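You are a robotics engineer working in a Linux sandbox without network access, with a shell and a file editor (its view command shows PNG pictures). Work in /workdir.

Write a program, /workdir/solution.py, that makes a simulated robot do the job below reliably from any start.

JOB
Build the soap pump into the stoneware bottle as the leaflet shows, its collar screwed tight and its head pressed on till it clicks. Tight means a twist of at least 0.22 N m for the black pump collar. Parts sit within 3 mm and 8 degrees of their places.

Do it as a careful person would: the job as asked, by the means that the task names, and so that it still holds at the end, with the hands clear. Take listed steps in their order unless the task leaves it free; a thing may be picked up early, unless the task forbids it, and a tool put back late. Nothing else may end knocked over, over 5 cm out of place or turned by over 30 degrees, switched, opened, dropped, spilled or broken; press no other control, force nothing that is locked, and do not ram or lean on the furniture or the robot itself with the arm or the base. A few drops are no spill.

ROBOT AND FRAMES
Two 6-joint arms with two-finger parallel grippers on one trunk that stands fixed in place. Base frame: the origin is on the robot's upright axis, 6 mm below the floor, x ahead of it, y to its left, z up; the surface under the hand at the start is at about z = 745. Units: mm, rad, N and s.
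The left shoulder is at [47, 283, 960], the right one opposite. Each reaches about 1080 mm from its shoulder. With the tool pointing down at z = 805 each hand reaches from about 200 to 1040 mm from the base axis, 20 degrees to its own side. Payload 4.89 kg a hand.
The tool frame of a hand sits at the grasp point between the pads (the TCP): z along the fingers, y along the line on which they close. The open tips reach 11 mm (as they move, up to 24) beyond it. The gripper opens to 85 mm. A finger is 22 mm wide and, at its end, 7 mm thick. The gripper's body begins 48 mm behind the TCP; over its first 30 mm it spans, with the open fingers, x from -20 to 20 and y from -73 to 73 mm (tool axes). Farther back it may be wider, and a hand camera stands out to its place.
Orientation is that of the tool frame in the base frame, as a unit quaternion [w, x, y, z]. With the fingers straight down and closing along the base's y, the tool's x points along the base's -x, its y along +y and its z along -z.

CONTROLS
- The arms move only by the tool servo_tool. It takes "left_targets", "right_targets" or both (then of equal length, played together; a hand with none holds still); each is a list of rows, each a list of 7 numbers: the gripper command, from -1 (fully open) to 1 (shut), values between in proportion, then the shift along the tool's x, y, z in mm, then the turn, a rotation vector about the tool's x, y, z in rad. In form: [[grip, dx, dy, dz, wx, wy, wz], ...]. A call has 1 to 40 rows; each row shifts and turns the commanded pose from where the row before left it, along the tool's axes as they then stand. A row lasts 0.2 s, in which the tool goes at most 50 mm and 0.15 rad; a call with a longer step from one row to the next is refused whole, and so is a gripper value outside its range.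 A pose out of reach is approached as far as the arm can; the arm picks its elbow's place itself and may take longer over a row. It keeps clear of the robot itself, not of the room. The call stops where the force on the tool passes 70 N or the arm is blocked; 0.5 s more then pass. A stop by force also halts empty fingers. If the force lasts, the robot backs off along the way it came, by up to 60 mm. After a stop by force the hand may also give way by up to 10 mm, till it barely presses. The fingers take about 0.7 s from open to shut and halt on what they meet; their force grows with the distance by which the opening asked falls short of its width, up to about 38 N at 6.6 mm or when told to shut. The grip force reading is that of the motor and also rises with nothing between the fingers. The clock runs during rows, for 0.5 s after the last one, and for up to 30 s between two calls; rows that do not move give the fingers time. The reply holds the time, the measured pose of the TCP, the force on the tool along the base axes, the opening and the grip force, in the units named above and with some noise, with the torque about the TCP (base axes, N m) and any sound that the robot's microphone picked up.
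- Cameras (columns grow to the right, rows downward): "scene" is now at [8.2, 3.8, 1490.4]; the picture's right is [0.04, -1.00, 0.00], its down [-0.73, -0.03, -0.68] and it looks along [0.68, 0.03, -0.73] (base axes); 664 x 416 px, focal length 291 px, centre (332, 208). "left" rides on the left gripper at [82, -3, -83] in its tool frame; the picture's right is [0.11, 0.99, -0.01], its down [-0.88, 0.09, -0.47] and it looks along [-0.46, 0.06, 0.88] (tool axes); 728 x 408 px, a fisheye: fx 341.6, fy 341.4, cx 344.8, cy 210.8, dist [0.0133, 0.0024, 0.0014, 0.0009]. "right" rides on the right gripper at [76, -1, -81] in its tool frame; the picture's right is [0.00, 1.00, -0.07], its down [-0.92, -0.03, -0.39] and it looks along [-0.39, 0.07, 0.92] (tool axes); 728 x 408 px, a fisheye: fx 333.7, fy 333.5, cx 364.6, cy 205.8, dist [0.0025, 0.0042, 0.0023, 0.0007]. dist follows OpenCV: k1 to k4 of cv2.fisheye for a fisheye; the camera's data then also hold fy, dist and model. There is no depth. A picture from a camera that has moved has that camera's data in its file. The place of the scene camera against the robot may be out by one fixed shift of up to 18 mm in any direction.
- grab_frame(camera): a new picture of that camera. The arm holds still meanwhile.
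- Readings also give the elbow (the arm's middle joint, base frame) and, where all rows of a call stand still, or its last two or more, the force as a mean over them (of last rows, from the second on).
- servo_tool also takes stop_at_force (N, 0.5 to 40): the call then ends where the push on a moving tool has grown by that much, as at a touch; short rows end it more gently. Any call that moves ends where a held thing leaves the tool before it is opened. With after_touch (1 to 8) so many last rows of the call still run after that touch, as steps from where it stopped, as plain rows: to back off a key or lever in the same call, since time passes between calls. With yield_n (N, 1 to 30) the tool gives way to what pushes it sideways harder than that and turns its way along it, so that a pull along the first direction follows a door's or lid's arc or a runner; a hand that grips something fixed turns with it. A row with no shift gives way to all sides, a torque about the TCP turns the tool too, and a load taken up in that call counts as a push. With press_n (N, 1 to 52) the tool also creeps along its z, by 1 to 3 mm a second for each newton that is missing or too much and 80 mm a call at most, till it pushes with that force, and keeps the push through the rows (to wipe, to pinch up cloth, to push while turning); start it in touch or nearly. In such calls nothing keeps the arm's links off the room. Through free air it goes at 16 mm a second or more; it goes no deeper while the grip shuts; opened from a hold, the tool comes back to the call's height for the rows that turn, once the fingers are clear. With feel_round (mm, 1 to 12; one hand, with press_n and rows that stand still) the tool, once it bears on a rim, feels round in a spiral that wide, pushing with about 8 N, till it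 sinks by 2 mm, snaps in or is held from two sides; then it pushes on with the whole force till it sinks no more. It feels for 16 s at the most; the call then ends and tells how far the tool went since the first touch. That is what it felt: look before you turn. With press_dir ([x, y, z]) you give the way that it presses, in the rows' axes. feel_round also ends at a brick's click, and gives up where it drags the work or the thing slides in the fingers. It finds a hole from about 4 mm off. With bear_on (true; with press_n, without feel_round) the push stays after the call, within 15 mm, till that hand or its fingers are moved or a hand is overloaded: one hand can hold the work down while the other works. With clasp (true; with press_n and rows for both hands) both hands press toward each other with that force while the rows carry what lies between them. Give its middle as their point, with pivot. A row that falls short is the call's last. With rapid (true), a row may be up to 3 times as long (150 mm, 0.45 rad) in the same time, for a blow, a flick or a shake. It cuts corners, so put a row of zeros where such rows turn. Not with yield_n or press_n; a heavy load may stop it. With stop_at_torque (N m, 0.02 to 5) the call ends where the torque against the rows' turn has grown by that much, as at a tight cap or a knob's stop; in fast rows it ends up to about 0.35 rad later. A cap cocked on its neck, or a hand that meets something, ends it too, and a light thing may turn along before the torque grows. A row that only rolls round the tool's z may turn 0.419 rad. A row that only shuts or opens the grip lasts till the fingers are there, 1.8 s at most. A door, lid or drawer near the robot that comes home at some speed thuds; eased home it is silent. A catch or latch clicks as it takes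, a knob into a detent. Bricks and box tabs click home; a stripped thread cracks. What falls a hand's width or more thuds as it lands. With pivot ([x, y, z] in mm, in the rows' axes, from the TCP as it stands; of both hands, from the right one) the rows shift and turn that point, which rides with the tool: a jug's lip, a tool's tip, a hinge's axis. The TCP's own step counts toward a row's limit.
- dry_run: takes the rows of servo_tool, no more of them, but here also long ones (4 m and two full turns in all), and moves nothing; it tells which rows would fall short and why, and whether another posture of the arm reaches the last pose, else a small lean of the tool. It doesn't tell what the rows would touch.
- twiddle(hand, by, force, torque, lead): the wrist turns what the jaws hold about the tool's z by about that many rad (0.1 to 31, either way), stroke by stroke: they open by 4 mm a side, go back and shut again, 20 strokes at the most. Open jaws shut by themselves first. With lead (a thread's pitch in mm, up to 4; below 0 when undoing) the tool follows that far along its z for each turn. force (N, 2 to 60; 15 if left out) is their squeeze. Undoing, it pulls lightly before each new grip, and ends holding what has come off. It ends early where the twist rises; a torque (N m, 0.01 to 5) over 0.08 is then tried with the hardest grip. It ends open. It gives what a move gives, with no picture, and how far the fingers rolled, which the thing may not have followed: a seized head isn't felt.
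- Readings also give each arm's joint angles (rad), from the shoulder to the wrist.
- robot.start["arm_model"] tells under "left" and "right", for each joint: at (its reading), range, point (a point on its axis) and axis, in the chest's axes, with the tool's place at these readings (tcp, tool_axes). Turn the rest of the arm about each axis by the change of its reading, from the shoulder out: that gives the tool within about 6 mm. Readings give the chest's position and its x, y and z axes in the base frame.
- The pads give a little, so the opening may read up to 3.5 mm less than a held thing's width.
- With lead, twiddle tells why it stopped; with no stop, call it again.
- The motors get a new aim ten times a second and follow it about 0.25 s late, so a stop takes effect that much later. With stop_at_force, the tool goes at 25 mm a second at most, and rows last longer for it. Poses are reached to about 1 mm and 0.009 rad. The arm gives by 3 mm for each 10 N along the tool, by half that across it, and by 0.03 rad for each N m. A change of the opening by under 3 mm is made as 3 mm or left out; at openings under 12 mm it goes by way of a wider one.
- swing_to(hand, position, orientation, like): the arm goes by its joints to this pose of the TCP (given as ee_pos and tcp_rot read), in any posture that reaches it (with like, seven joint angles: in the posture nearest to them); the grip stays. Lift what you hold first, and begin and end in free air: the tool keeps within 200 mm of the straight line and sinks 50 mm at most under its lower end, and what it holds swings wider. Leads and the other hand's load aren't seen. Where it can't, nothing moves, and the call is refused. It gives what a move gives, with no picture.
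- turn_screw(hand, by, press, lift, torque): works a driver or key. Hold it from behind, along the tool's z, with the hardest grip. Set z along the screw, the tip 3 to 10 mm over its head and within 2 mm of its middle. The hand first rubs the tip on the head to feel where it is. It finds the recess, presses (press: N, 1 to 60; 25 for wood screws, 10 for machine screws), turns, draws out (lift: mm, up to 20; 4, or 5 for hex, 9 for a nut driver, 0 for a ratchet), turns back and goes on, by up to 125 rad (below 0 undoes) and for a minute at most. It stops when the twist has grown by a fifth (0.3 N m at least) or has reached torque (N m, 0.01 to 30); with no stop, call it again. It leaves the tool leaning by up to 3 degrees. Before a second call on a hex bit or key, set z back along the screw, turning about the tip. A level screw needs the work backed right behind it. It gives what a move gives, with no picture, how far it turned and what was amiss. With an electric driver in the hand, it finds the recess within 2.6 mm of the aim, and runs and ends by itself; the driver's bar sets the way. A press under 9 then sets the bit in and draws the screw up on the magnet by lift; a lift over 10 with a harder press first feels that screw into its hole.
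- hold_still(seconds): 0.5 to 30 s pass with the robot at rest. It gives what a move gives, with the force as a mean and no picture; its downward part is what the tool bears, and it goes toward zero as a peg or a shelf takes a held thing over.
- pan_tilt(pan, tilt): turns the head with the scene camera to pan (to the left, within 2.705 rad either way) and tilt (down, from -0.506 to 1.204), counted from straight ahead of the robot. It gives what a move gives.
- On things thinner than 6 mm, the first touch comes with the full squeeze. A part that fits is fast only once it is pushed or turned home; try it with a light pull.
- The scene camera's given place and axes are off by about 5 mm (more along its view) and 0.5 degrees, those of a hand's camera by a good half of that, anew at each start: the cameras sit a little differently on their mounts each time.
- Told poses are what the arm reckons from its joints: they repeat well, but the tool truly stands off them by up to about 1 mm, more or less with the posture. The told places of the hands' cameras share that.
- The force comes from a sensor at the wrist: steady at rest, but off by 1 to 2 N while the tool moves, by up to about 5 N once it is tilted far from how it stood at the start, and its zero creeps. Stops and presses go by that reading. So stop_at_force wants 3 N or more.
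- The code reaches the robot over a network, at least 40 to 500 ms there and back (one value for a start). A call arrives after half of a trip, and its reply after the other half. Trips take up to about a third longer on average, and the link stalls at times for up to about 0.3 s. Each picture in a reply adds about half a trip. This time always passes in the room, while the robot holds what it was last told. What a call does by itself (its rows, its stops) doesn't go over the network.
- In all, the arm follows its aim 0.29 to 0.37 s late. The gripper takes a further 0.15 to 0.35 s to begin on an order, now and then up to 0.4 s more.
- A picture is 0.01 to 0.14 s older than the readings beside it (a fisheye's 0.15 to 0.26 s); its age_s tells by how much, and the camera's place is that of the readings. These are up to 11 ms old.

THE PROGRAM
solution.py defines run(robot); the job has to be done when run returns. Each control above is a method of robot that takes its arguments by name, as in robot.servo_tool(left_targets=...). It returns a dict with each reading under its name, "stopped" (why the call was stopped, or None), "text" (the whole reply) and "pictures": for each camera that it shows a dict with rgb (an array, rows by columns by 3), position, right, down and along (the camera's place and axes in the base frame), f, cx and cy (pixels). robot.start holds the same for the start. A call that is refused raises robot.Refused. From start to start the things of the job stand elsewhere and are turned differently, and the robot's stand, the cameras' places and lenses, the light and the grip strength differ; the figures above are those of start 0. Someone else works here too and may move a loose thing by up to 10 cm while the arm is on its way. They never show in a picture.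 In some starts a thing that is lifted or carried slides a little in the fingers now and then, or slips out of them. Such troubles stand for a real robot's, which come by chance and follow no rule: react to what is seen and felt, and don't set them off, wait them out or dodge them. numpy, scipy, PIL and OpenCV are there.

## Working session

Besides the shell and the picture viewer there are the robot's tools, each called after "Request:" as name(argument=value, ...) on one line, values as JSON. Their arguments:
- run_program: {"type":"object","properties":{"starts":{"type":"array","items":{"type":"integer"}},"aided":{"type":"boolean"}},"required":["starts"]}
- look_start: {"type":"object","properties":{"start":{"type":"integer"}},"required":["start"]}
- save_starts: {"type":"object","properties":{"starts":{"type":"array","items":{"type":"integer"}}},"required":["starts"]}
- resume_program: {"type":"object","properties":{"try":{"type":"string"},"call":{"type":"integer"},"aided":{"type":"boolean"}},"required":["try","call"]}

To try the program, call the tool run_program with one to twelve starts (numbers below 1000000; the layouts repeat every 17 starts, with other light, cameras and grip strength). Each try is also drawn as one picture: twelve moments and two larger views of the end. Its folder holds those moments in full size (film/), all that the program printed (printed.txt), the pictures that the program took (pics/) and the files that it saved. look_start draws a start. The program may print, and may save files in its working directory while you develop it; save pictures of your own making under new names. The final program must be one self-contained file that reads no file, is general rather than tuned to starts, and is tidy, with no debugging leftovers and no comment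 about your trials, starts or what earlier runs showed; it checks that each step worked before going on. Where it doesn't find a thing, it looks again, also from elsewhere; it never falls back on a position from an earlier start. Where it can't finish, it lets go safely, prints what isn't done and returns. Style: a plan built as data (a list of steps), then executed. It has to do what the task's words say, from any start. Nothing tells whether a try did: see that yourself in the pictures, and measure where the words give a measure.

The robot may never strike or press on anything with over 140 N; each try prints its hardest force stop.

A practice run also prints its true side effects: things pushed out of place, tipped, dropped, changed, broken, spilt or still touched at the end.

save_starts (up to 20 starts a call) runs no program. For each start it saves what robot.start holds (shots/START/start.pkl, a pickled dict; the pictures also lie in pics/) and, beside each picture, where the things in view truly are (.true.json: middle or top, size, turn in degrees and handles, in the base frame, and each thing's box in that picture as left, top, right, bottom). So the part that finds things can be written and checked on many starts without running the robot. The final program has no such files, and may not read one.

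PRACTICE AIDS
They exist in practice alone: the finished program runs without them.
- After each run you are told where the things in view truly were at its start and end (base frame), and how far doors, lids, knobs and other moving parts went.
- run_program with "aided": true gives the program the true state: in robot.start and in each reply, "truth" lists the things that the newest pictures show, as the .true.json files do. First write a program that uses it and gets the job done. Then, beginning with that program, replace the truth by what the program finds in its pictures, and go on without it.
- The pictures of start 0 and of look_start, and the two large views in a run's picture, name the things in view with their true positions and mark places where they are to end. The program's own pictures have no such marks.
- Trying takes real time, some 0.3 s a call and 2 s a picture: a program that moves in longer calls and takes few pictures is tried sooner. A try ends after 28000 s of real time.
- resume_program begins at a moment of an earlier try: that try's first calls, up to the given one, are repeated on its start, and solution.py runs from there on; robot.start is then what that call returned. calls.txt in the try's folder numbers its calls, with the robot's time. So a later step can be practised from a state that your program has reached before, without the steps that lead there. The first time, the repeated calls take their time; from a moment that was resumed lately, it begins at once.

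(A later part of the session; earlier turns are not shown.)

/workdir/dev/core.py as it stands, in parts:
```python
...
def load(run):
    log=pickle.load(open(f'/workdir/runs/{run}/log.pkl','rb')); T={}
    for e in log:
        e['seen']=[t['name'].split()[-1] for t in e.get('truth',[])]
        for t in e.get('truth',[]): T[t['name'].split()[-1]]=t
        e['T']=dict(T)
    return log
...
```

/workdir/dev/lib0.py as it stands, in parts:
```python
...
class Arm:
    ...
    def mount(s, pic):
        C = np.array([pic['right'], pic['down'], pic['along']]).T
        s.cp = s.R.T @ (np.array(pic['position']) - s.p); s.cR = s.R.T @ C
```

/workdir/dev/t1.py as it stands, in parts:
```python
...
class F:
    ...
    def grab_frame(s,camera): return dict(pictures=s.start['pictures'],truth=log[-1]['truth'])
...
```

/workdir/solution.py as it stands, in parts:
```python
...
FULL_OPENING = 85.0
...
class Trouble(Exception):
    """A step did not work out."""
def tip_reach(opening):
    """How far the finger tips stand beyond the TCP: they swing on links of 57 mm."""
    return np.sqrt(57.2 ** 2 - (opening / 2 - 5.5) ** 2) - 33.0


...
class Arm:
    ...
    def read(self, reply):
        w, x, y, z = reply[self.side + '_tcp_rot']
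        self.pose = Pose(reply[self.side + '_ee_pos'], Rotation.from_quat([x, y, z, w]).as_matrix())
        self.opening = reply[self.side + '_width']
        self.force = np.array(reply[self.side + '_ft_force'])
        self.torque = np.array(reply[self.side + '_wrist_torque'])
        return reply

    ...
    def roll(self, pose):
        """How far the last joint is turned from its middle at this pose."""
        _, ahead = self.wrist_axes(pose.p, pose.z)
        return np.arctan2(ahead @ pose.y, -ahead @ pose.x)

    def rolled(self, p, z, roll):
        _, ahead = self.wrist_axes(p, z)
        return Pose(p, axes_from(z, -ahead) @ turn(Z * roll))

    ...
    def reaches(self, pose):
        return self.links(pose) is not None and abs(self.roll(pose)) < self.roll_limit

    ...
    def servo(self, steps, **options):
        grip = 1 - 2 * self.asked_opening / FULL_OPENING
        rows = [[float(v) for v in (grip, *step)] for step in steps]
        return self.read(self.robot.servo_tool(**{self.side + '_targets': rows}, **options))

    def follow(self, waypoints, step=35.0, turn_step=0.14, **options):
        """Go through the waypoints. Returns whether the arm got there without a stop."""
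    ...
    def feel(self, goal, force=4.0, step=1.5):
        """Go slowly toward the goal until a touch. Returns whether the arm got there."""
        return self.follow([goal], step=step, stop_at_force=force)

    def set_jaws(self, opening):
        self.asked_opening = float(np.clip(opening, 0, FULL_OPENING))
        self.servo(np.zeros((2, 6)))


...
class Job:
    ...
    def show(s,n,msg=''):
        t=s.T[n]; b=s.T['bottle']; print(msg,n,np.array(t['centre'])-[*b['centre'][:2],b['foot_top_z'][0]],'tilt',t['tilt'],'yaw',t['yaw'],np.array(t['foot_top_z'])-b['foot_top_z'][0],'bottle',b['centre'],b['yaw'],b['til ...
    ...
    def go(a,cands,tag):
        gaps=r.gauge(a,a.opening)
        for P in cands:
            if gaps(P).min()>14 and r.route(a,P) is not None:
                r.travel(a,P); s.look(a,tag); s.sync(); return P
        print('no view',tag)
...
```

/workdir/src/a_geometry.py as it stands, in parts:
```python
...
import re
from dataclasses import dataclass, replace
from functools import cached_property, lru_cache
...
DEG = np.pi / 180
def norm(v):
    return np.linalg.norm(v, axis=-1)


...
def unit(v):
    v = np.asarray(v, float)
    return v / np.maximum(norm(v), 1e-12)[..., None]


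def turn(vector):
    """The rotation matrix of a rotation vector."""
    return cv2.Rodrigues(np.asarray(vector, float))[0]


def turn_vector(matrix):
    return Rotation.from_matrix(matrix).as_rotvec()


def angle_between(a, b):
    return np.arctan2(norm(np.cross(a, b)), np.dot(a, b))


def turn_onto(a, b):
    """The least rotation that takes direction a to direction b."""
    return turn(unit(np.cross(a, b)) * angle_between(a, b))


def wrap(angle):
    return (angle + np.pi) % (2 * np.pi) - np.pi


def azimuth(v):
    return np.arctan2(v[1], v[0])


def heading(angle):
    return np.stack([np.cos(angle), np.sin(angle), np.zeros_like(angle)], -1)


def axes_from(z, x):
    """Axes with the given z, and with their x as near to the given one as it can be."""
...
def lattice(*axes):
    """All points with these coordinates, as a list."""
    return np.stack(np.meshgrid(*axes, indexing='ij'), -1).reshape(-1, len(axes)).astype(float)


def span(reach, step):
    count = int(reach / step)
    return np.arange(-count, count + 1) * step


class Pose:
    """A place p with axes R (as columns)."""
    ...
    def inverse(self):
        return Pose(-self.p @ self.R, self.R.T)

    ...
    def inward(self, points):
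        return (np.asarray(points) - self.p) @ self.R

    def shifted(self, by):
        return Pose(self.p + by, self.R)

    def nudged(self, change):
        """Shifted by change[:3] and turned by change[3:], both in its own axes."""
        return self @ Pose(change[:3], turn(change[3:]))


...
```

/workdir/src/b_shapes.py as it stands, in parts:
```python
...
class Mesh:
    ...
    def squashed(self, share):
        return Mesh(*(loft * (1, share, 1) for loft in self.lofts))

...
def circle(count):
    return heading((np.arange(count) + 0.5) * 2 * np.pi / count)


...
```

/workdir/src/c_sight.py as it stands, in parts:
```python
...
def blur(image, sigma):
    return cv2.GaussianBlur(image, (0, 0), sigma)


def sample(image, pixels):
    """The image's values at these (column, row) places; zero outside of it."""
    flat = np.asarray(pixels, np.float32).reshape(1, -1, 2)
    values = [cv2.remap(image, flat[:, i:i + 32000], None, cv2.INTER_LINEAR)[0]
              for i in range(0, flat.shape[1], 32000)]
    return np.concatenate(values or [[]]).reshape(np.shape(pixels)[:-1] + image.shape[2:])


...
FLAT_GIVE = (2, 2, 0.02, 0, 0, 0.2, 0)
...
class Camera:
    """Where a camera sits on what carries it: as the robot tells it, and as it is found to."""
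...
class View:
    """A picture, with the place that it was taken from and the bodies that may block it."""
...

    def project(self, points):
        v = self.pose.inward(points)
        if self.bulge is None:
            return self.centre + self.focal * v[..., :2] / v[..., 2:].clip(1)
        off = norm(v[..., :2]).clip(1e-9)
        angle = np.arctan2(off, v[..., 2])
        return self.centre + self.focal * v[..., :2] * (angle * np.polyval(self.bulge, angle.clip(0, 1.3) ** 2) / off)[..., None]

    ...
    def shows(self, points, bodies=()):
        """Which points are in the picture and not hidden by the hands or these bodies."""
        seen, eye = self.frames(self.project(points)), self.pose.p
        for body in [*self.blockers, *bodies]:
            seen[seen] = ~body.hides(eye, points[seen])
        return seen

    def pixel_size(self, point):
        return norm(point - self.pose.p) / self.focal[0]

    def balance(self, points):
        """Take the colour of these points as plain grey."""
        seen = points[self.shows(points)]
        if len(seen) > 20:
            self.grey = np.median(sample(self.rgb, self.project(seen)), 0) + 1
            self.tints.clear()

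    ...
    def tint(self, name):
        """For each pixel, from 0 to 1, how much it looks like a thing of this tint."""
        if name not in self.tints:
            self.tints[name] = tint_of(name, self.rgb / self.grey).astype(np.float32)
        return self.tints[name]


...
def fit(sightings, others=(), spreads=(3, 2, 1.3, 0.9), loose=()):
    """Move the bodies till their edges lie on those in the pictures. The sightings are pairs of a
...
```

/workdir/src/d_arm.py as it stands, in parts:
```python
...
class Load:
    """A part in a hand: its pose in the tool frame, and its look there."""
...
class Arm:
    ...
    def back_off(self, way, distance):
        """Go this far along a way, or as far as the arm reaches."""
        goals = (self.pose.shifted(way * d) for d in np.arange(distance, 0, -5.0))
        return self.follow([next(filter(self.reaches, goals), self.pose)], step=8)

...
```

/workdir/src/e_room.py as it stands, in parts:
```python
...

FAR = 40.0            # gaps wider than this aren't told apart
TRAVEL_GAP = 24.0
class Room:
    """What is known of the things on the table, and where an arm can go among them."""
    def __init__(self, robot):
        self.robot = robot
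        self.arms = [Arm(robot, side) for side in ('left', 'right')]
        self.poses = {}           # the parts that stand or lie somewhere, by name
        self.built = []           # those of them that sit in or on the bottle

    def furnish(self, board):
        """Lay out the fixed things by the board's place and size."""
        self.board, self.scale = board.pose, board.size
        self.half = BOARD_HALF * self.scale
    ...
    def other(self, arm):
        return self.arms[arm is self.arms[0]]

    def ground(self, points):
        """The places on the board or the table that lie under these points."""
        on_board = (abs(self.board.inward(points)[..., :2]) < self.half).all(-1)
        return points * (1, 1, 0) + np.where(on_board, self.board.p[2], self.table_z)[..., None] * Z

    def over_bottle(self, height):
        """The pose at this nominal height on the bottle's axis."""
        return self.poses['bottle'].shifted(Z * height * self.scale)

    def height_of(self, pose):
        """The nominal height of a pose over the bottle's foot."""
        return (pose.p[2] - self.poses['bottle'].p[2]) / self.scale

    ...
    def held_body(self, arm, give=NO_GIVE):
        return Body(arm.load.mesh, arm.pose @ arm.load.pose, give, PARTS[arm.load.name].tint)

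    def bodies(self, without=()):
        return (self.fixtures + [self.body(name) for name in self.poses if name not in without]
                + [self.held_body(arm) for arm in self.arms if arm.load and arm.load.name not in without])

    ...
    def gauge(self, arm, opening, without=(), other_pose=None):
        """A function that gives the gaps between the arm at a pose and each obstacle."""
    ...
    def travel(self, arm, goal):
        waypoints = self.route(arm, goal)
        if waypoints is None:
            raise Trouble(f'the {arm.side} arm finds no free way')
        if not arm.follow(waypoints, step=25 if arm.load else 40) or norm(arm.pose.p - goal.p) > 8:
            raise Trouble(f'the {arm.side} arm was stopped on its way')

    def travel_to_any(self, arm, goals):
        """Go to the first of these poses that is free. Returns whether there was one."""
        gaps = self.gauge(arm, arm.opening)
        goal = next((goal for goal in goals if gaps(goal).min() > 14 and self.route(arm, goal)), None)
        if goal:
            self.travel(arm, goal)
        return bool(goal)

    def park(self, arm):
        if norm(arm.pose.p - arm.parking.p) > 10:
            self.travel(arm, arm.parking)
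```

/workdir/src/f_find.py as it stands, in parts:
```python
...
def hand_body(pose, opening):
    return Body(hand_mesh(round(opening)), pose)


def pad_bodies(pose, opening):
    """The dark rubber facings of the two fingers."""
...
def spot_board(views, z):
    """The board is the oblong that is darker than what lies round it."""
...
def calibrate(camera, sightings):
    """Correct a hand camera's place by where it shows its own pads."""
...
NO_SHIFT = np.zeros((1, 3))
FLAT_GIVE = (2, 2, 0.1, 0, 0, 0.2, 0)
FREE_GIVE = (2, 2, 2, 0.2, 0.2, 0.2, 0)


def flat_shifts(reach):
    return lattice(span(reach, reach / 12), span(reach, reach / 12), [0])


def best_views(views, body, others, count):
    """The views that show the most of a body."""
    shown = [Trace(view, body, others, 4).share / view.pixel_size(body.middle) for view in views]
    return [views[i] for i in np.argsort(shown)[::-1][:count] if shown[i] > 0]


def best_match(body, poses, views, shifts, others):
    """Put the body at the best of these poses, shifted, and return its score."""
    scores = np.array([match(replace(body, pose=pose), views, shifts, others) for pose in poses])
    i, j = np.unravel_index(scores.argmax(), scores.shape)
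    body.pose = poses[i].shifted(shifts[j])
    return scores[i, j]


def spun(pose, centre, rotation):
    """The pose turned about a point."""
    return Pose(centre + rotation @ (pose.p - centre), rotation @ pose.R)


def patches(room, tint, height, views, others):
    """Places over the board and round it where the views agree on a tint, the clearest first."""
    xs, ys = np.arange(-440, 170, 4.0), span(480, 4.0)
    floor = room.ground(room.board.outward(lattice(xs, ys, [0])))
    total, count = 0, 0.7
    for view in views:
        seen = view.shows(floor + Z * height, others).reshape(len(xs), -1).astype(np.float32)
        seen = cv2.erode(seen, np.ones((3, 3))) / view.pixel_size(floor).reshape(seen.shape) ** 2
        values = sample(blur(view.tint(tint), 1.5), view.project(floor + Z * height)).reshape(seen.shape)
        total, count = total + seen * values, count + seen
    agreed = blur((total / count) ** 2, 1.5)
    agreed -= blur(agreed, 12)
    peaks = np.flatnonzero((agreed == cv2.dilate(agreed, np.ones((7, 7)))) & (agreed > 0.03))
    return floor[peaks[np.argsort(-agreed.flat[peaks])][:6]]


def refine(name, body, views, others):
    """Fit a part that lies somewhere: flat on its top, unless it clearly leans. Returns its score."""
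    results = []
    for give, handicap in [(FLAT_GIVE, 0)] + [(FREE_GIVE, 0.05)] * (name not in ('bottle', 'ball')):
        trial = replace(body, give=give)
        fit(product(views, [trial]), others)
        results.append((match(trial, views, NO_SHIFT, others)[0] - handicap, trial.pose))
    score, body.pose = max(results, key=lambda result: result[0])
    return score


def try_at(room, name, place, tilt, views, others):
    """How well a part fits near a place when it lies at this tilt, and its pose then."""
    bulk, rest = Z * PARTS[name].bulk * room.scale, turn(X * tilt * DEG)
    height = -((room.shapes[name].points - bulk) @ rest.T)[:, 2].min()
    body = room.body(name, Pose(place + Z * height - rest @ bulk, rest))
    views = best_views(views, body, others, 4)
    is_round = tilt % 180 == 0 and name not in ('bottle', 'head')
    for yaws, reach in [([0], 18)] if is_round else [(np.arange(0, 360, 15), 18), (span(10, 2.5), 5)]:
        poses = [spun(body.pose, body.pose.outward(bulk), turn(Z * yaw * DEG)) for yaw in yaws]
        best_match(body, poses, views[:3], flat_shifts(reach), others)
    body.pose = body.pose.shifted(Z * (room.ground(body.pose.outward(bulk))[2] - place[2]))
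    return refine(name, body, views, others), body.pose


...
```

```bash
cd /workdir && python - <<'E'
f='src/f_find.py'
s=open(f).read()
s=s.replace('''FLAT_GIVE = (2, 2, 0.1, 0, 0, 0.2, 0)
FREE_GIVE = (2, 2, 2, 0.2, 0.2, 0.2, 0)
''','''SEEN, PLAINLY_SEEN = 0.27, 0.45       # scores of a match
''')
i=s.index('def patches(')
s=s[:i]+'''def patches(room, tint, height, views, others):
    """Places over the board and round it where the views agree on a tint, the clearest first."""
    xs, ys = np.arange(-440, 170, 4.0), span(480, 4.0)
    floor = room.ground(room.board.outward(lattice(xs, ys, [0])))
    total, count = 0, 0.7
    for view in views:
        seen = view.shows(floor + Z * height, others).reshape(len(xs), -1).astype(np.float32)
        seen = cv2.erode(seen, np.ones((3, 3))) / view.pixel_size(floor).reshape(seen.shape) ** 2
        values = sample(blur(view.tint(tint), 1.5), view.project(floor + Z * height)).reshape(seen.shape)
        total, count = total + seen * values, count + seen
    agreed = blur((total / count) ** 2, 1.5)
    agreed -= blur(agreed, 12)
    peaks = np.flatnonzero((agreed == cv2.dilate(agreed, np.ones((7, 7)))) & (agreed > 0.03))
    return floor[peaks[np.argsort(-agreed.flat[peaks])]]


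def refine(name, body, views, others):
    """Fit a part that lies somewhere: flat on its top, unless it clearly leans. Returns its score."""
    results = []
    for give, handicap in [(FLAT_GIVE, 0)] + [(FREE_GIVE, 0.05)] * (body.tint not in ('green', 'steel')):
        trial = replace(body, give=give)
        fit(product(views, [trial]), others)
        results.append((match(trial, views, NO_SHIFT, others)[0] - handicap, trial.pose))
    score, body.pose = max(results, key=lambda result: result[0])
    return score


def try_at(room, name, place, tilt, views, others):
    """How well a part fits near a place when it lies at this tilt, and its pose then."""
    part = PARTS[name]
    bulk, rest = Z * part.bulk * room.scale, turn(X * tilt * DEG)
    height = -((room.shapes[name].points - bulk) @ rest.T)[:, 2].min()
    body = room.body(name, Pose(place + Z * height - rest @ bulk, rest))
    views = best_views(views, body, others, 4)
    is_round = tilt % 180 == 0 and not part.faced
    for yaws, reach in [([0], 18)] if is_round else [(np.arange(0, 360, 15), 18), (span(10, 2.5), 5)]:
        poses = [spun(body.pose, body.pose.outward(bulk), turn(Z * yaw * DEG)) for yaw in yaws]
        best_match(body, poses, views[:3], flat_shifts(reach), others)
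    body.pose = body.pose.shifted(Z * (room.ground(body.pose.outward(bulk))[2] - place[2]))
    return refine(name, body, views, others) - 0.04 * (tilt != part.rests[0]), body.pose


def with_label_ahead(room, pose, views, others):
    """Of the bottle's four quarter turns, the one that has the label where the glaze isn't."""
    label = lattice([LABEL[1][0] + 0.5], span(12, 4), np.arange(35, 70, 4)) * room.scale

    def glaze(turned):
        points, blockers = turned.outward(label), [*others, room.body('bottle', turned)]
        seen = [sample(view.tint('green'), view.project(points[view.shows(points, blockers)])) for view in views
                if unit(view.pose.p - points[0]) @ turned.x > 0.15]
        return np.concatenate([[0.6] * 10, *seen]).mean()
    return min((pose.nudged([0, 0, 0, 0, 0, k * np.pi / 2]) for k in range(4)), key=glaze)


def spot(room, name, views):
    """Search the views for a part. Returns its pose, or None."""
    part, ignored = PARTS[name], [name] + room.built * (name == 'bottle')
    others, blocks = room.bodies(without=ignored), room.blocks(without=ignored)[2:]

    def is_free(points, gap):
        return all(block.distance(points).min() > gap for block in blocks)

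    if name == 'ball':
        ball = room.body(name, room.ball_stand)
        if match(ball, best_views(views, ball, others, 3), flat_shifts(1), others).max() > SEEN:
            return ball.pose
    height = part.bulk if name == 'bottle' else min(part.bulk, 12)
    places = [place for place in patches(room, part.tint, height, views, others) if is_free(place + Z * 5, 3)]
    best = (SEEN if part.tint in ('green', 'steel') else 0.38), None
    for place in places[:6]:
        tries = [try_at(room, name, place, tilt, views, others) for tilt in part.rests]
        tries = [(score, pose) for score, pose in tries if is_free(pose.outward(room.shapes[name].points), -2)]
        best = max([best, *tries], key=lambda found: found[0])
        if best[0] > PLAINLY_SEEN:
            break
    return with_label_ahead(room, best[1], views, others) if best[1] and name == 'bottle' else best[1]


def track(room, name, views):
    """Refit a part that should lie where it was seen. Returns whether it still does."""
    body, others = room.body(name), room.bodies(without=[name])
    score = best_match(body, [body.pose], views, flat_shifts(1 if name == 'ball' else 5), others)
    if max(score, refine(name, body, views, others)) < SEEN:
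        return False
    room.poses[name] = body.pose
    return True


def move_bottle(room, pose):
    """Note the bottle's new pose; what is built into it goes along."""
    move = pose @ room.poses.get('bottle', pose).inverse()
    room.poses.update({name: move @ room.poses[name] for name in room.built}, bottle=pose)


def track_bottle(room, views):
    """Refit the bottle, and tie the later views to the first by it. Returns whether it is there."""
    bottle, others = room.body('bottle', give=FLAT_GIVE), room.bodies(without=['bottle'])
    yaws = [bottle.pose.nudged([0, 0, 0, 0, 0, yaw * DEG]) for yaw in (0, -6, 6)]
    best_match(bottle, yaws, views, flat_shifts(6), others)
    move_bottle(room, bottle.pose)
    others = room.bodies(without=['bottle'])
    fit(product(views, [bottle]), others, loose=views[1:])
    move_bottle(room, bottle.pose)
    return match(bottle, views, NO_SHIFT, others)[0] > SEEN


def track_load(room, arm, views):
    """Refit the part in a hand, which may have slid or swung between the pads. Returns its score."""
    name, hand = arm.load.name, arm.pose
    body = room.held_body(arm, (0.5, 0.5, 0.5) + (0.03 * (name != 'ball'),) * 3 + (0,))
    others = room.bodies(without=[name])
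    pinch = body.pose.outward(Z * PARTS[name].grip * room.scale)
    swings = [spun(body.pose, pinch, turn(hand.y * a * DEG)) for a in span(12 * (name != 'ball'), 3)]
    slid = replace(body)
    best_match(slid, swings, views, lattice(span(7, 0.7), [0], span(7, 0.7)) @ hand.R.T, others)
    results = []
    for trial, handicap in ((body, 0), (slid, 0.04)):
        fit(product(views, [trial]), others)
        results.append((match(trial, views, NO_SHIFT, others)[0] - handicap, trial.pose))
    score, pose = max(results, key=lambda result: result[0])
    arm.load.pose = hand.inverse() @ pose
    return score


def spot_on_bottle(room, name, views):
    """The pose of a part that sits on the bottle's axis, at or over its seat; None if it doesn't."""
    part, others = PARTS[name], room.bodies(without=[name])
    body = room.body(name, room.over_bottle(part.seat), (0.5, 0.5, 1, 0.02, 0.02, 0.1, 0))
    yaws = [body.pose.nudged([0, 0, 0, 0, 0, yaw * DEG]) for yaw in span(24 * part.faced, 4)]
    heights = np.arange(-2, part.let_go[1] - part.seat + 5, 0.4)
    best_match(body, yaws, views, lattice([0], [0], heights), others)
    fit(product(views, [body]), others)
    return body.pose if match(body, views, NO_SHIFT, others)[0] > SEEN else None


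def light_in_bore(room, view):
    """Looking down the chamber: how light its middle and the ring round that are, against its flange."""
    def light(height, radii):
        points = room.over_bottle(height).outward(np.vstack([r * room.scale * circle(24) for r in radii]))
        return np.median(sample(view.rgb, view.project(points)).mean(1))
    flange = light(PARTS['chamber'].seat + 127, (14, 15.5))
    return light(102, (1, 2, 3)) / flange, light(102, (6.8, 7.6)) / flange


'''
open(f,'w').write(s)

open('src/g_ways.py','w').write('''# ---------------------------------------------------------------- where to look from, and how to take hold

SPARE_OPENING = 14.0


def viewpoints(arm, target, distances, elevations, bearings, slant):
    """Poses of a hand whose camera sees the target. Angles are in degrees: bearings count from
    straight ahead toward the arm's own side, and the slant lies between fingers and line of sight."""
    for distance, elevation, bearing in product(distances, elevations, bearings):
        outward = heading(arm.sign * bearing * DEG)
        sight = -outward * np.cos(elevation * DEG) - Z * np.sin(elevation * DEG)
        axes = axes_from(sight, outward - Z) @ turn(Y * slant * DEG)
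        yield Pose(target - sight * distance - axes @ arm.camera.mount.p, axes)


def by_cost(options):
    """The options, given with their costs first, from the cheapest on."""
    return [option[1:] for option in sorted(options, key=lambda option: option[0])]


def holds(room, name):
    """The arms that can take a part as it lies, each with its pose in the part's frame; the best first."""
    part, pose = PARTS[name], room.poses[name]
    width, options = part.width * room.scale, []
    along = pose.R.T @ axes_from(-pose.z, pose.x if part.faced else Z)
    leans = [0, 6, 12, 20, 30, 42, 55, 70, 84]
    for arm in room.arms:
        gaps = room.gauge(arm, width + SPARE_OPENING, [name], room.other(arm).parking)
        for spin, lean in product(range(0, 360, 15), {*leans, *(-lean for lean in leans)}):
            axes = along @ turn(Z * spin * DEG) @ turn(Y * lean * DEG)
            hold = Pose(Z * part.grip * room.scale + (part.depth - tip_reach(width)) * axes[:, 2], axes)
            hand = pose @ hold
            if hand.z[2] > -0.55 or part.faced and abs(hold.y[0]) > 0.55 or not arm.reaches(hand):
                continue
            low, high = gaps(hand), gaps(hand.shifted(Z * 45))
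            if low[:2].min() > 1 and min(low[2:].min(), high.min()) > 3:
                cost = (max(angle_between(hand.z, -Z) / DEG, abs(lean)) + 60 * abs(hand.y[2]) + 15 * (hold.x[2] > 0.3)
                        + 3 * abs(arm.roll(hand)) - 2 * min(low[2:].min(), high.min(), 18)
                        + 0.04 * arm.sign * (room.poses['bottle'].p[1] - pose.p[1]))
                options.append((cost, arm, hold))
    return by_cost(options)


def setting_axes(room, arm, name, hold):
    """How to turn a part that is held so as it goes into the bottle; None if it can't go in so."""
    part, bottle = PARTS[name], room.poses['bottle']
    if angle_between(hold.z, -Z) > (part.lean + 8) * DEG:
        return None
    gaps = room.gauge(arm, part.width + SPARE_OPENING, ['bottle', name, *room.built], room.other(arm).parking)
    heights = part.let_go[0], room.height_of(Pose(room.top(part.onto))) + 25
    bulk, aside = hold.outward([60, 0, -300]), heading(arm.sign * 115 * DEG)
    choices = [bottle.R @ turn(Z * spin * DEG) for spin in ([0] if part.faced else range(0, 360, 10))]
    for axes in sorted(choices, key=lambda axes: -aside @ axes @ bulk):
        if all(gaps(Pose(room.over_bottle(height).p, axes) @ hold).min() > 10 for height in heights):
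            return axes
    return None


def resting_places(room, arm):
    """Poses of a hand at which its load lies in a free place on the board, the handiest first."""
    name, hold = arm.load.name, arm.load.pose.inverse()
    part, blocks = PARTS[name], room.blocks()[2:]
    gaps = room.gauge(arm, part.width + SPARE_OPENING, [name])
    places = room.board.outward(lattice([-105, -55, 0], span(250, 50), [0]) * room.scale)
    room_round = np.min([block.distance(places + Z * 5) for block in blocks], 0)
    places = places[np.argsort(0.1 * norm(places - arm.base) - room_round.clip(max=90))[:5]]
    hinge = X if part.faced else unit(hold.y * (1, 1, 0))
    for tilt, sense, place, yaw in product(part.rests, (1, -1), places, sorted(span(180, 30), key=abs)):
        axes = turn(Z * (yaw + 180) * DEG) @ turn(hinge * sense * tilt * DEG)
        points = (room.shapes[name].points - Z * part.bulk * room.scale) @ axes.T
        middle = place - Z * points[:, 2].min()
        hand = Pose(middle - axes[:, 2] * part.bulk * room.scale, axes) @ hold
        if hand.z[2] < -0.4 and gaps(hand)[:2].min() > -2 and gaps(hand)[2:].min() > 8:
            if all(block.distance(middle + points).min() > 10 for block in blocks):
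                yield hand


def screwing_holds(room):
    """The arms that can steady the bottle while the other turns the collar, each with its pose in
    the bottle's frame; the best first."""
    bottle, options = room.poses['bottle'], []
    collar = room.over_bottle(PARTS['collar'].seat + 30).p
    for holder in room.arms:
        worker = room.other(holder)
        if not worker.reaches(worker.rolled(collar + Z * 70, -Z, 0)):
            continue
        gaps = room.gauge(holder, FULL_OPENING, ['bottle'], worker.parking)
        for face, pitch, side, height in product((90, 180, 270), (30, 20, 10), (-1, 1), (60, 72, 84)):
            outward = heading(face * DEG + np.pi / 2 * round((azimuth(room.board.x) - azimuth(bottle.x)) / (np.pi / 2)))
            way = -outward * np.cos(pitch * DEG) - Z * np.sin(pitch * DEG)
            hold = Pose(outward * 20 + Z * height * room.scale, axes_from(way, side * Z))
            hand = bottle @ hold
            clear = min(gaps(hand.shifted(-hand.z * back)).min() for back in (0, 30, 60))
            if clear > 6:
                worker_gaps = room.gauge(worker, 58, ['bottle', *room.built], hand)
                apart = min(worker_gaps(worker.rolled(collar, -Z, roll)).min() for roll in span(2.7, 0.45))
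                if apart > 3:
                    options.append((-min(clear, 12) - min(apart, 15), holder, hold))
    return by_cost(options)


''')

open('src/h_steps.py','w').write('''# ---------------------------------------------------------------- looking

# Rounds of places to look at, in the board's frame (y toward the arm's side), each with a bearing.
BOARD_ROUND = ((-90, 190, 180), (40, 190, 140), (-40, 20, 150))
WIDER_ROUNDS = (((60, 60, 110), (-220, 60, 140), (-120, 280, 150), (50, 240, 180)),
                ((-300, 150, 170), (-150, 400, 170), (30, 380, 150), (0, 100, 90), (-130, 100, 110)))


def view_of(room, picture, camera):
    return View(picture, camera, [hand_body(arm.pose, arm.opening) for arm in room.arms])


def look(room, arm):
    arm.rest()
    view = view_of(room, room.robot.grab_frame(camera=arm.side)['pictures'][arm.side], arm.camera)
    view.balance(room.board.outward(lattice(span(120, 15), span(280, 15), [0])))
    return view


def tour(room, stations, mirrored=True):
    """Views from above of these places, by both hands."""
    views = []
    highest = max([room.board.p[2] + 140] + [room.top(name)[2] for name in room.built])
    for arm in sorted(room.arms, key=lambda arm: -norm(arm.pose.p - arm.parking.p)):
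        arm.set_jaws(FULL_OPENING)
        for x, y, bearing in stations:
            target = room.board.outward([x, y * (arm.sign if mirrored else 1), 0])
            poses = viewpoints(arm, target, (320, 360, 400), (65, 55, 75, 45), (bearing, 180), 15)
            if room.travel_to_any(arm, (pose for pose in poses if pose.p[2] > highest + 45)):
                views.append(look(room, arm))
        room.park(arm)
    return views


def note_parts(room, names, views):
    """Note where the views show these parts. Returns the ones that they don't show."""
    missing = []
    for name in names:
        pose = spot(room, name, views)
        if pose is None:
            missing.append(name)
        elif name == 'bottle':
            move_bottle(room, pose)
        else:
            room.poses[name] = pose
    return missing


def search(room, names, near=None):
    """Look for parts from ever more places, first round the one where they are thought to be."""
    if near is not None:
        x, y, _ = room.board.inward(near)
        names = note_parts(room, names, tour(room, [(x, y, 170), (x, y, 120)], mirrored=False))
    for stations in (WIDER_ROUNDS[0], BOARD_ROUND, WIDER_ROUNDS[1]):
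        if names:
            names = note_parts(room, names, tour(room, stations))
    if names:
        raise Trouble('not found: the ' + ', the '.join(names))


def calibrate_arm(arm, views):
    bare = [view.unblocked() for view in views if view.camera is arm.camera]
    sightings = [(view, pad) for view in bare for pad in pad_bodies(view.carrier, FULL_OPENING)]
    if calibrate(arm.camera, sightings) < 0.3:
        raise Trouble(f'the {arm.side} camera does not show its fingers')


def survey(room):
    """Find the board and all the parts."""
    for arm in room.arms:
        arm.set_jaws(FULL_OPENING)
    pictures = {side: room.robot.grab_frame(camera=side)['pictures'][side] for side in ('scene', 'left', 'right')}
    views = [view_of(room, pictures[arm.side], arm.camera) for arm in room.arms]
    for arm in room.arms:
        calibrate_arm(arm, views)
    overall = views + [view_of(room, pictures['scene'], Camera(Pose(), pictures['scene']))]
    board = spot_board(overall, TABLE_Z + BOARD_THICKNESS)
    fit(product(overall, [board]), spreads=(6, 4, 3, 2, 1.3, 0.9))
    room.furnish(board)
    close = tour(room, BOARD_ROUND)
    for arm in room.arms:
        calibrate_arm(arm, views + close)
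    if fit(product(close, [board]))[board] < 0.3:
        raise Trouble('the board is not found')
    room.furnish(board)
    room.poses.clear()
    search(room, note_parts(room, sorted(PARTS, key=lambda name: -PARTS[name].width), close))


def watch(room, observer, height, worker_poses=()):
    """Bring a hand's camera beside the bottle, out of the way of the other hand at these poses."""
    observer.set_jaws(FULL_OPENING)
    gauges = [room.gauge(observer, FULL_OPENING, other_pose=pose) for pose in worker_poses]
    poses = viewpoints(observer, room.over_bottle(height).p, (190, 215, 245, 290), (18, 28), (100, 85, 115, 130, 150), 34)
    if not room.travel_to_any(observer, (pose for pose in poses if all(gaps(pose).min() > 12 for gaps in gauges))):
        raise Trouble('there is no free place from which to watch the bottle')


def look_at_bottle(room, arm):
    """Views of the bottle by this hand and the other, and its pose by them."""
    views = [look(room, arm), look(room, room.other(arm))]
    if not track_bottle(room, views):
        room.bottle_lost = True
        raise Trouble('the bottle is not where it was')
    return views


def inspect(room, arm, name):
    """Look whether a part sits in or on the bottle, and note it as built if it does."""
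    part = PARTS[name]
    if part.sunk:
        arm.set_jaws(60)
        poses = viewpoints(arm, room.top('chamber'), (150, 180), (90,), (115, 140, 90, 180), 8)
        if not room.travel_to_any(arm, poses):
            raise Trouble('there is no free place from which to look into the chamber')
        middle, ring = light_in_bore(room, look_at_bottle(room, arm)[0])
        pose = room.over_bottle(part.seat)
    else:
        pose = spot_on_bottle(room, name, look_at_bottle(room, arm))
    if pose is None:
        raise Trouble(f'the {name} is not on the bottle')
    room.poses[name] = pose
    if name not in room.built:
        room.built.append(name)


# ---------------------------------------------------------------- handling

def open_and_lift(room, arm):
    width, arm.load = PARTS[arm.load.name].width * room.scale, None
    arm.set_jaws(width + SPARE_OPENING)
    arm.back_off(Z, 45)


def take(room, arm, name, hold):
    """From just over a part: close the hand on it, and lift it."""
    part, hand = PARTS[name], room.poses[name] @ hold
    for rise, step in ((8, 4), (0, 1.5)):
        if not arm.feel(hand.shifted(Z * rise), step=step) and arm.pose.p[2] > hand.p[2] + 2:
            raise Trouble(f'the fingers touched something over the {name}')
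    arm.set_jaws(0)
    width = part.width * room.scale
    if not (6 if part.soft else width - 3) < arm.opening < width + 3:
        raise Trouble(f'the fingers did not close on the {name}')
    pose = arm.pose.inverse() @ room.poses.pop(name)
    pose = pose.shifted(-Y * pose.outward(Z * part.grip * room.scale)[1])
    mesh = room.shapes[name].mesh
    arm.load = Load(name, pose, mesh.squashed(arm.opening / width) if part.soft else mesh)
    arm.back_off(Z, 40)


def fetch(room, name):
    """Take a part up, if it can be, so that it can be set in. Returns the arm that holds it."""
    for _ in range(5):
        if name not in room.poses:
            search(room, [name], room.last_seen)
        choices = holds(room, name)
        if not choices:
            raise Trouble(f'no hand can get at the {name}')
        arm, hold = next(((arm, hold) for arm, hold in choices
                          if setting_axes(room, arm, name, hold) is not None), choices[0])
        room.park(room.other(arm))
        arm.set_jaws(PARTS[name].width * room.scale + SPARE_OPENING)
        hand = room.poses[name] @ hold
        room.travel(arm, hand.shifted(Z * 45))
        if not track(room, name, [look(room, arm)]):
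            room.last_seen = room.poses.pop(name).p
            arm.back_off(Z, 100)
        elif norm((room.poses[name] @ hold).p - hand.p) < 4:
            take(room, arm, name, hold)
            return arm
    raise Trouble(f'the {name} does not stay in its place')


def put_down(room, arm):
    """Lay what a hand holds on the board."""
    room.park(room.other(arm))
    for hand in resting_places(room, arm):
        if room.travel_to_any(arm, [hand.shifted(Z * 25)]):
            arm.feel(hand.shifted(-Z * 6), force=4)
            room.last_seen = arm.pose.p
            open_and_lift(room, arm)
            return
    raise Trouble(f'there is no free place for the {arm.load.name}')


def upright_at(room, arm, foot):
    """The hand's pose at which its load stands upright on this point, the right way round."""
    part = arm.pose @ arm.load.pose
    axes = room.poses['bottle'].R if PARTS[arm.load.name].faced else turn_onto(part.z, Z) @ part.R
    return Pose(foot, axes) @ arm.load.pose.inverse()


def line_up(room, arm, entry):
    """By both cameras, bring the load upright over its opening, with this height on it just short of that."""
    onto = PARTS[arm.load.name].onto
    for _ in range(5):
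        views = look_at_bottle(room, arm)
        if track_load(room, arm, views) < 0.15:
            raise Trouble(f'the {arm.load.name} does not sit in the fingers as it should')
        goal = upright_at(room, arm, room.top(onto) + Z * (5 - entry * room.scale))
        if norm(goal.p - arm.pose.p) < 2 and norm(turn_vector(goal.R.T @ arm.pose.R)) < 1.5 * DEG:
            return
        if not arm.reaches(goal):
            raise Trouble(f'the {arm.load.name} sits askew in the fingers')
        arm.feel(goal, step=2.5)


def lower_in(room, arm, offset):
    """Lower the lined-up load till it can be let go. Returns whether it got that far."""
    part = PARTS[arm.load.name]
    mouth = room.top(part.onto) - Z * part.entries[-1] * room.scale + offset
    end = room.over_bottle(part.let_go[0]).p
    gentle = min(part.push, 8)
    for foot, force, step in ((mouth + Z * 1.5, gentle, 1), (mouth - Z * 3, gentle, 1), (end, part.push, 1.5)):
        if not arm.feel(upright_at(room, arm, foot), force, step):
            break
    return room.height_of(arm.pose @ arm.load.pose) < part.let_go[1]


def set_in(room, arm):
    """Carry the load to the bottle, and lower it in."""
    name, hold = arm.load.name, arm.load.pose.inverse()
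    part, axes = PARTS[name], setting_axes(room, arm, name, hold)
    if axes is None:
        raise Trouble(f'the {name} has to be taken another way')
    top = room.top(part.onto)
    room.travel(arm, Pose(top + Z * 16, axes) @ hold)
    watch(room, room.other(arm), room.height_of(Pose(top)) + 15, [Pose(room.over_bottle(part.let_go[0]).p, axes) @ hold])
    for entry in part.entries[:-1]:
        line_up(room, arm, entry)
    for offset in [np.zeros(3)] * 2 + [*(0.8 * circle(4)), *(1.5 * circle(6))]:
        line_up(room, arm, part.entries[-1])
        lined_up = arm.pose
        if lower_in(room, arm, offset):
            return
        arm.follow([arm.pose.shifted(Z * (lined_up.p - arm.pose.p))], step=3)
    raise Trouble(f'the {name} does not go in')


def install(room, name):
    arm = fetch(room, name)
    arm.clicked = False
    set_in(room, arm)
    open_and_lift(room, arm)
    inspect(room, arm, name)


def is_home(room, name):
    pose, seat = room.poses[name], room.over_bottle(PARTS[name].seat)
    askew = norm(turn_vector(pose.R.T @ seat.R)) if PARTS[name].faced else angle_between(pose.z, Z)
    return norm(pose.p - seat.p) < 1.8 and askew < 5 * DEG


def press_home(room, name, opening, forces):
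    """Press on a part's top with the finger tips, unless it is home already."""
    if is_home(room, name):
        return
    arm = min(room.arms, key=lambda arm: norm(arm.pose.p - room.top(name)))
    arm.set_jaws(opening)
    top = room.over_bottle(room.height_of(Pose(room.top(name)))).p
    hand = Pose(top + Z * tip_reach(opening), axes_from(-Z, heading(arm.sign * 115 * DEG)))
    room.travel(arm, hand.shifted(Z * 15))
    watch(room, room.other(arm), room.height_of(Pose(top)), [hand.shifted(-Z * 15)])
    arm.feel(hand.shifted(-Z * 10))
    for force in forces:
        arm.servo(np.zeros((8, 6)), press_n=force)
        if arm.clicked:
            break
    arm.back_off(Z, 30)
    arm.set_jaws(60)
    inspect(room, arm, name)
    if not is_home(room, name):
        raise Trouble(f'the {name} is not home')


THREAD_PITCH, TIGHT = 3.0, 0.4


def steady_bottle(room):
    """Take the bottle by its body. Returns the arm that holds it."""
    for arm in room.arms:
        room.park(arm)
    for holder, hold in screwing_holds(room):
        holder.set_jaws(FULL_OPENING)
        if room.travel_to_any(holder, [room.poses['bottle'] @ hold @ Pose(-Z * 70)]):
            if not track_bottle(room, [look(room, holder)]):
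                room.bottle_lost = True
                raise Trouble('the bottle is not where it was')
            for back in (25, 0):
                if not holder.feel(room.poses['bottle'] @ hold @ Pose(-Z * back), step=4):
                    raise Trouble('the fingers touched something beside the bottle')
            holder.set_jaws(PARTS['bottle'].width * room.scale + 5)
            holder.set_jaws(0)
            if abs(holder.opening - PARTS['bottle'].width * room.scale) > 3:
                raise Trouble('the fingers did not close on the bottle')
            return holder
    raise Trouble('no hand can steady the bottle')


def screw_stroke(arm):
    """Turn the gripped collar as far as the wrist goes. Returns whether it has come tight."""
    twist, firm = 0, 0
    while arm.roll(arm.pose) < 2.4:
        angle = 0.25 if twist < 0.15 else 0.04
        if not arm.servo([[0, 0, 0, 0, 0, angle], [0] * 6, [0] * 6], press_n=6):
            raise Trouble('the hand was stopped while it turned the collar')
        twist = arm.torque[2] - arm.idle_twist
        firm += twist > 0.3
        if twist > 0.6 or firm >= 3 and twist > TIGHT:
            return True
    return False


def screw_collar(room):
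    part = PARTS['collar']
    width = part.width * room.scale
    holder = steady_bottle(room)
    arm = room.other(holder)

    def on_collar(rise, roll):
        height = (room.poses['collar'].p[2] - room.poses['bottle'].p[2]) + part.grip * room.scale
        return arm.rolled(room.poses['bottle'].p + Z * (height - part.depth + tip_reach(width) + rise), -Z, roll)

    arm.set_jaws(width + SPARE_OPENING)
    room.travel(arm, on_collar(60, -2.6))
    for _ in range(8):
        inspect(room, arm, 'collar')
        if not arm.feel(on_collar(0, -2.6), step=4):
            raise Trouble('the fingers touched something over the collar')
        arm.idle_twist = arm.torque[2]
        arm.set_jaws(0)
        if abs(arm.opening - width) > 3:
            raise Trouble('the fingers did not close on the collar')
        tight = screw_stroke(arm)
        arm.set_jaws(width + SPARE_OPENING)
        arm.follow([on_collar(15, arm.roll(arm.pose)), on_collar(15, -2.6)])
        if tight:
            break
    arm.back_off(Z, 50)
    inspect(room, arm, 'collar')
    holder.set_jaws(FULL_OPENING)
    holder.back_off(-holder.pose.z, 70)
    if not tight or not is_home(room, 'collar'):
        raise Trouble('the collar has not come tight on its seat')


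def clear_hands(room):
    """Lay down or let go of whatever is held, and take both hands well away."""
    for arm in sorted(room.arms, key=lambda arm: -arm.pose.p[2]):
        if arm.load:
            arm.back_off(Z, 30 + room.shapes[arm.load.name].height)
            put_down(room, arm)
        elif norm(arm.pose.p - arm.parking.p) > 10:
            arm.set_jaws(max(arm.asked_opening, arm.opening + SPARE_OPENING * (arm.asked_opening == 0)))
            arm.back_off(-arm.pose.z, 60)
    for arm in sorted(room.arms, key=lambda arm: -arm.pose.p[2]):
        room.park(arm)


''')

open('src/i_plan.py','w').write('''# ---------------------------------------------------------------- the plan

ATTEMPTS = 6

PLAN = [
    ('find the board and the parts', survey, {}),
    ('set the red seal into the neck', install, dict(name='seal')),
    ('press the seal home', press_home, dict(name='seal', opening=20, forces=(25, 48))),
    ('lower the white chamber through the seal', install, dict(name='chamber')),
    ('press the chamber home', press_home, dict(name='chamber', opening=14, forces=(20, 40))),
    ('let the ball into the chamber', install, dict(name='ball')),
    ('set the spring on the ball', install, dict(name='spring')),
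    ('set the blue piston on the spring', install, dict(name='piston')),
    ('press the piston home', press_home, dict(name='piston', opening=0, forces=(15,))),
    ('set the black collar over the piston', install, dict(name='collar')),
    ('screw the collar tight', screw_collar, {}),
    ('slide the yellow sleeve onto the piston', install, dict(name='sleeve')),
    ('set the head on, its nozzle over the label', install, dict(name='head')),
    ('press the head on till it clicks', press_home, dict(name='head', opening=0, forces=(22, 32, 42, 52, 52))),
    ('take the hands away', clear_hands, {}),
]


def carry_out(room, title, action, details):
    """Try a step till its own checks pass. Returns whether they did."""
    for _ in range(ATTEMPTS):
        try:
            if room.bottle_lost:
                search(room, ['bottle'], room.poses['bottle'].p)
                room.bottle_lost = False
            action(room, **details)
            return True
        except (Trouble, room.robot.Refused) as trouble:
            print(f'{title}: {trouble}')
            recover(room)
    return False


def recover(room):
    for _ in range(3):
        try:
            return clear_hands(room)
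        except (Trouble, room.robot.Refused) as trouble:
            print(f'while clearing the hands: {trouble}')


def run(robot):
    room = Room(robot)
    for number, step in enumerate(PLAN):
        if not carry_out(room, *step):
            print('Not done: ' + '; '.join(title for title, _, _ in PLAN[number:]))
            return
    print('The pump is built.')
''')
def sub(f,a,b,n=1):
    s=open(f).read(); assert s.count(a)>=1,(f,a); open(f,'w').write(s.replace(a,b) if n==0 else s.replace(a,b,n))
sub('src/e_room.py','''on the bottle

''','''on the bottle
        self.last_seen = None     # where a part was before it went missing
        self.bottle_lost = False

''')
sub('src/e_room.py','FAR = 40.0 ','TABLE_Z = 745.0       # about: the cameras measure it\nFAR = 40.0 ')
sub('src/c_sight.py','''    def project(self''','''    def unblocked(self):
        view = copy(self)
        view.blockers = []
        return view

    def project(self''')
sub('src/a_geometry.py','from dataclasses','from copy import copy\nfrom dataclasses')
E
cat > dev/wrap.py <<'E'

# ================= dev wrapper
import pickle, time as _time, traceback, functools
np.set_printoptions(precision=1, suppress=True, linewidth=200)
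class D: pass
D.log=[]; D.T={}; D.lines=[]; D.stack=[]; D.room=None; D.calls=0; D.t=0
def dsay(*a): D.lines.append('%4d %5.0f '%(D.calls,D.t)+'  '*len(D.stack)+' '.join(str(x) for x in a))
def dfmt(v):
    if isinstance(v,(float,np.floating)): return '%.2f'%v
    if isinstance(v,Arm): return v.side
    if isinstance(v,Pose): return 'P%s tilt %.1f az %.0f'%(v.p,min(angle_between(v.z,Z),angle_between(v.z,-Z))/DEG,azimuth(v.x)/DEG)
    if isinstance(v,(tuple,list)): return '('+' '.join(dfmt(x) for x in v[:9])+')' if len(v)<10 else '[%d]'%len(v)
    if isinstance(v,(Room,View,Body)): return ''
    return str(v)
class Spy:
    def __init__(s,r): s._r=r; s.start=r.start; s.Refused=r.Refused
    def __getattr__(s,k):
        f=getattr(s._r,k)
        def g(**kw):
            r=f(**kw); D.calls+=1; D.t=r.get('t',D.t)
            for t in r.get('truth',[]) if k=='grab_frame' else []: D.T[t['name'].split()[-1]]=t
            if r.get('stopped'): dsay('STOP',r['stopped'][:110])
            for l in r['text'].split('\n'):
                if 'heard' in l: dsay('SOUND',l)
            if k=='grab_frame':
                m=D.room; pic=dict(r['pictures'][kw['camera']]); pic['rgb']=cv2.imencode('.png',np.asarray(pic['rgb']))[1]
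                D.log.append(dict(tag='/'.join(D.stack),side=kw['camera'],pic=pic,truth=r.get('truth',[]),call=D.calls,
                    hands={b.side:(b.pose.p,b.pose.R,b.opening) for b in m.arms},
                    cams={b.side:[(c.p,c.R) for c in (b.camera.told_mount,b.camera.mount)] for b in m.arms},
                    loads={b.side:(b.load.name,b.load.pose.p,b.load.pose.R) for b in m.arms if b.load},
                    poses={n:(p.p,p.R) for n,p in m.poses.items()},built=list(m.built),
                    board=(m.board.p,m.board.R,m.scale) if hasattr(m,'board') else None))
            return r
        return g
def derr(n,pose=None):
    m=D.room; pose=pose or m.poses.get(n)
    if pose is None: return ''
    s=''
    if 'bottle' in m.poses and n!='bottle' and norm((pose.p-m.poses['bottle'].p)[:2])<25:
        s='rel %s h %.1f tilt %.1f '%((pose.p-m.poses['bottle'].p)[:2],m.height_of(pose),angle_between(pose.z,Z)/DEG)
        if n=='head': s+='yaw %.1f '%(wrap(azimuth(pose.x)-azimuth(m.poses['bottle'].x))/DEG)
    if n in D.T:
        t=D.T[n]; s+='| err %s tilt %.0f/%d'%(m.body(n,pose).middle-t['centre'],angle_between(pose.z,Z)/DEG,t['tilt'])
        if PARTS[n].faced: s+=' yaw %.1f'%(wrap(azimuth(pose.x)-(t['yaw']-90)*DEG)/DEG)
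    return s
def dheld(a): return derr(a.load.name,a.pose@a.load.pose) if a.load else ''
EXTRA=dict(spot=lambda a,r:derr(a[1],r) if r else '', track=lambda a,r:derr(a[1]), track_bottle=lambda a,r:'%s %.1f '%(D.room.poses['bottle'].p,azimuth(D.room.poses['bottle'].x)/DEG)+derr('bottle'),
    track_load=lambda a,r:'inhand %s '%a[1].load.pose.p+dheld(a[1]), spot_on_bottle=lambda a,r:derr(a[1],r) if r else '', lower_in=lambda a,r:dheld(a[1]).split('|')[0]+str(a[1].force),
    take=lambda a,r:'opening %.1f'%a[1].opening, screw_stroke=lambda a,r:'%s %s %.2f roll %.1f'%(a[0].pose.p,a[0].force,a[0].torque[2],a[0].roll(a[0].pose)))
def dwrap(name,nest):
    f=globals()[name]
    @functools.wraps(f)
    def g(*a,**k):
        head=name+' '+' '.join(x for x in (dfmt(x) for x in [*a,*k.values()] if not (isinstance(x,list) and x and isinstance(x[0],(View,Body)))) if x)
        if nest: dsay(head); D.stack.append(' '.join(head.split()[:2]) if nest>1 else name)
        try: r=f(*a,**k)
        finally:
            if nest: D.stack.pop()
        if not nest or name in EXTRA: dsay(head,'#%d'%(len(D.log)-1),'->',dfmt(r),'m%.2f'%D.m,EXTRA[name](a,r) if name in EXTRA else '')
        return r
    globals()[name]=g
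D.m=0
_match=match
def match(*a,**k):
    r=_match(*a,**k); D.m=r.max(); return r
for n in 'survey install press_home screw_collar clear_hands'.split(): dwrap(n,2)
for n in 'search fetch take set_in inspect put_down steady_bottle lower_in'.split(): dwrap(n,1)
for n in 'spot try_at track track_bottle track_load spot_on_bottle light_in_bore screw_stroke calibrate'.split(): dwrap(n,0)
PLAN=[(t,globals()[a.__name__],d) for t,a,d in PLAN]
_init=Room.__init__
def _i(s,r): D.room=s; _init(s,r)
Room.__init__=_i
_print=print
def print(*a): _print(*a); dsay('PRINT',*a)
_run=run
def run(robot):
    t0=_time.time()
    try: _run(Spy(robot))
    except Exception: print(traceback.format_exc()[-900:])
    finally:
        _print('calls',D.calls,'pics',len(D.log),'t %.0f real %.0f cpu %.0f'%(D.t,_time.time()-t0,_time.process_time()))
        pickle.dump(D.log,open('log2.pkl','wb')); open('trace.txt','w').write('\n'.join(D.lines)+'\n')
E
cat > mk.sh <<'E'
#!/bin/bash
cd /workdir
if [ "$1" = final ]; then cat src/*.py > solution.py; else cat src/*.py dev/wrap.py $1 > solution.py; fi
python -c "import solution" && wc -l solution.py
E
chmod +x mk.sh; ./mk.sh; df -h /workdir | tail -1; python -m pyflakes solution.py 2>&1 | head
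```

```text
1718 solution.py
/dev/vda        252G  2.6G   79G   4% /
python3.13: No module named pyflakes
```

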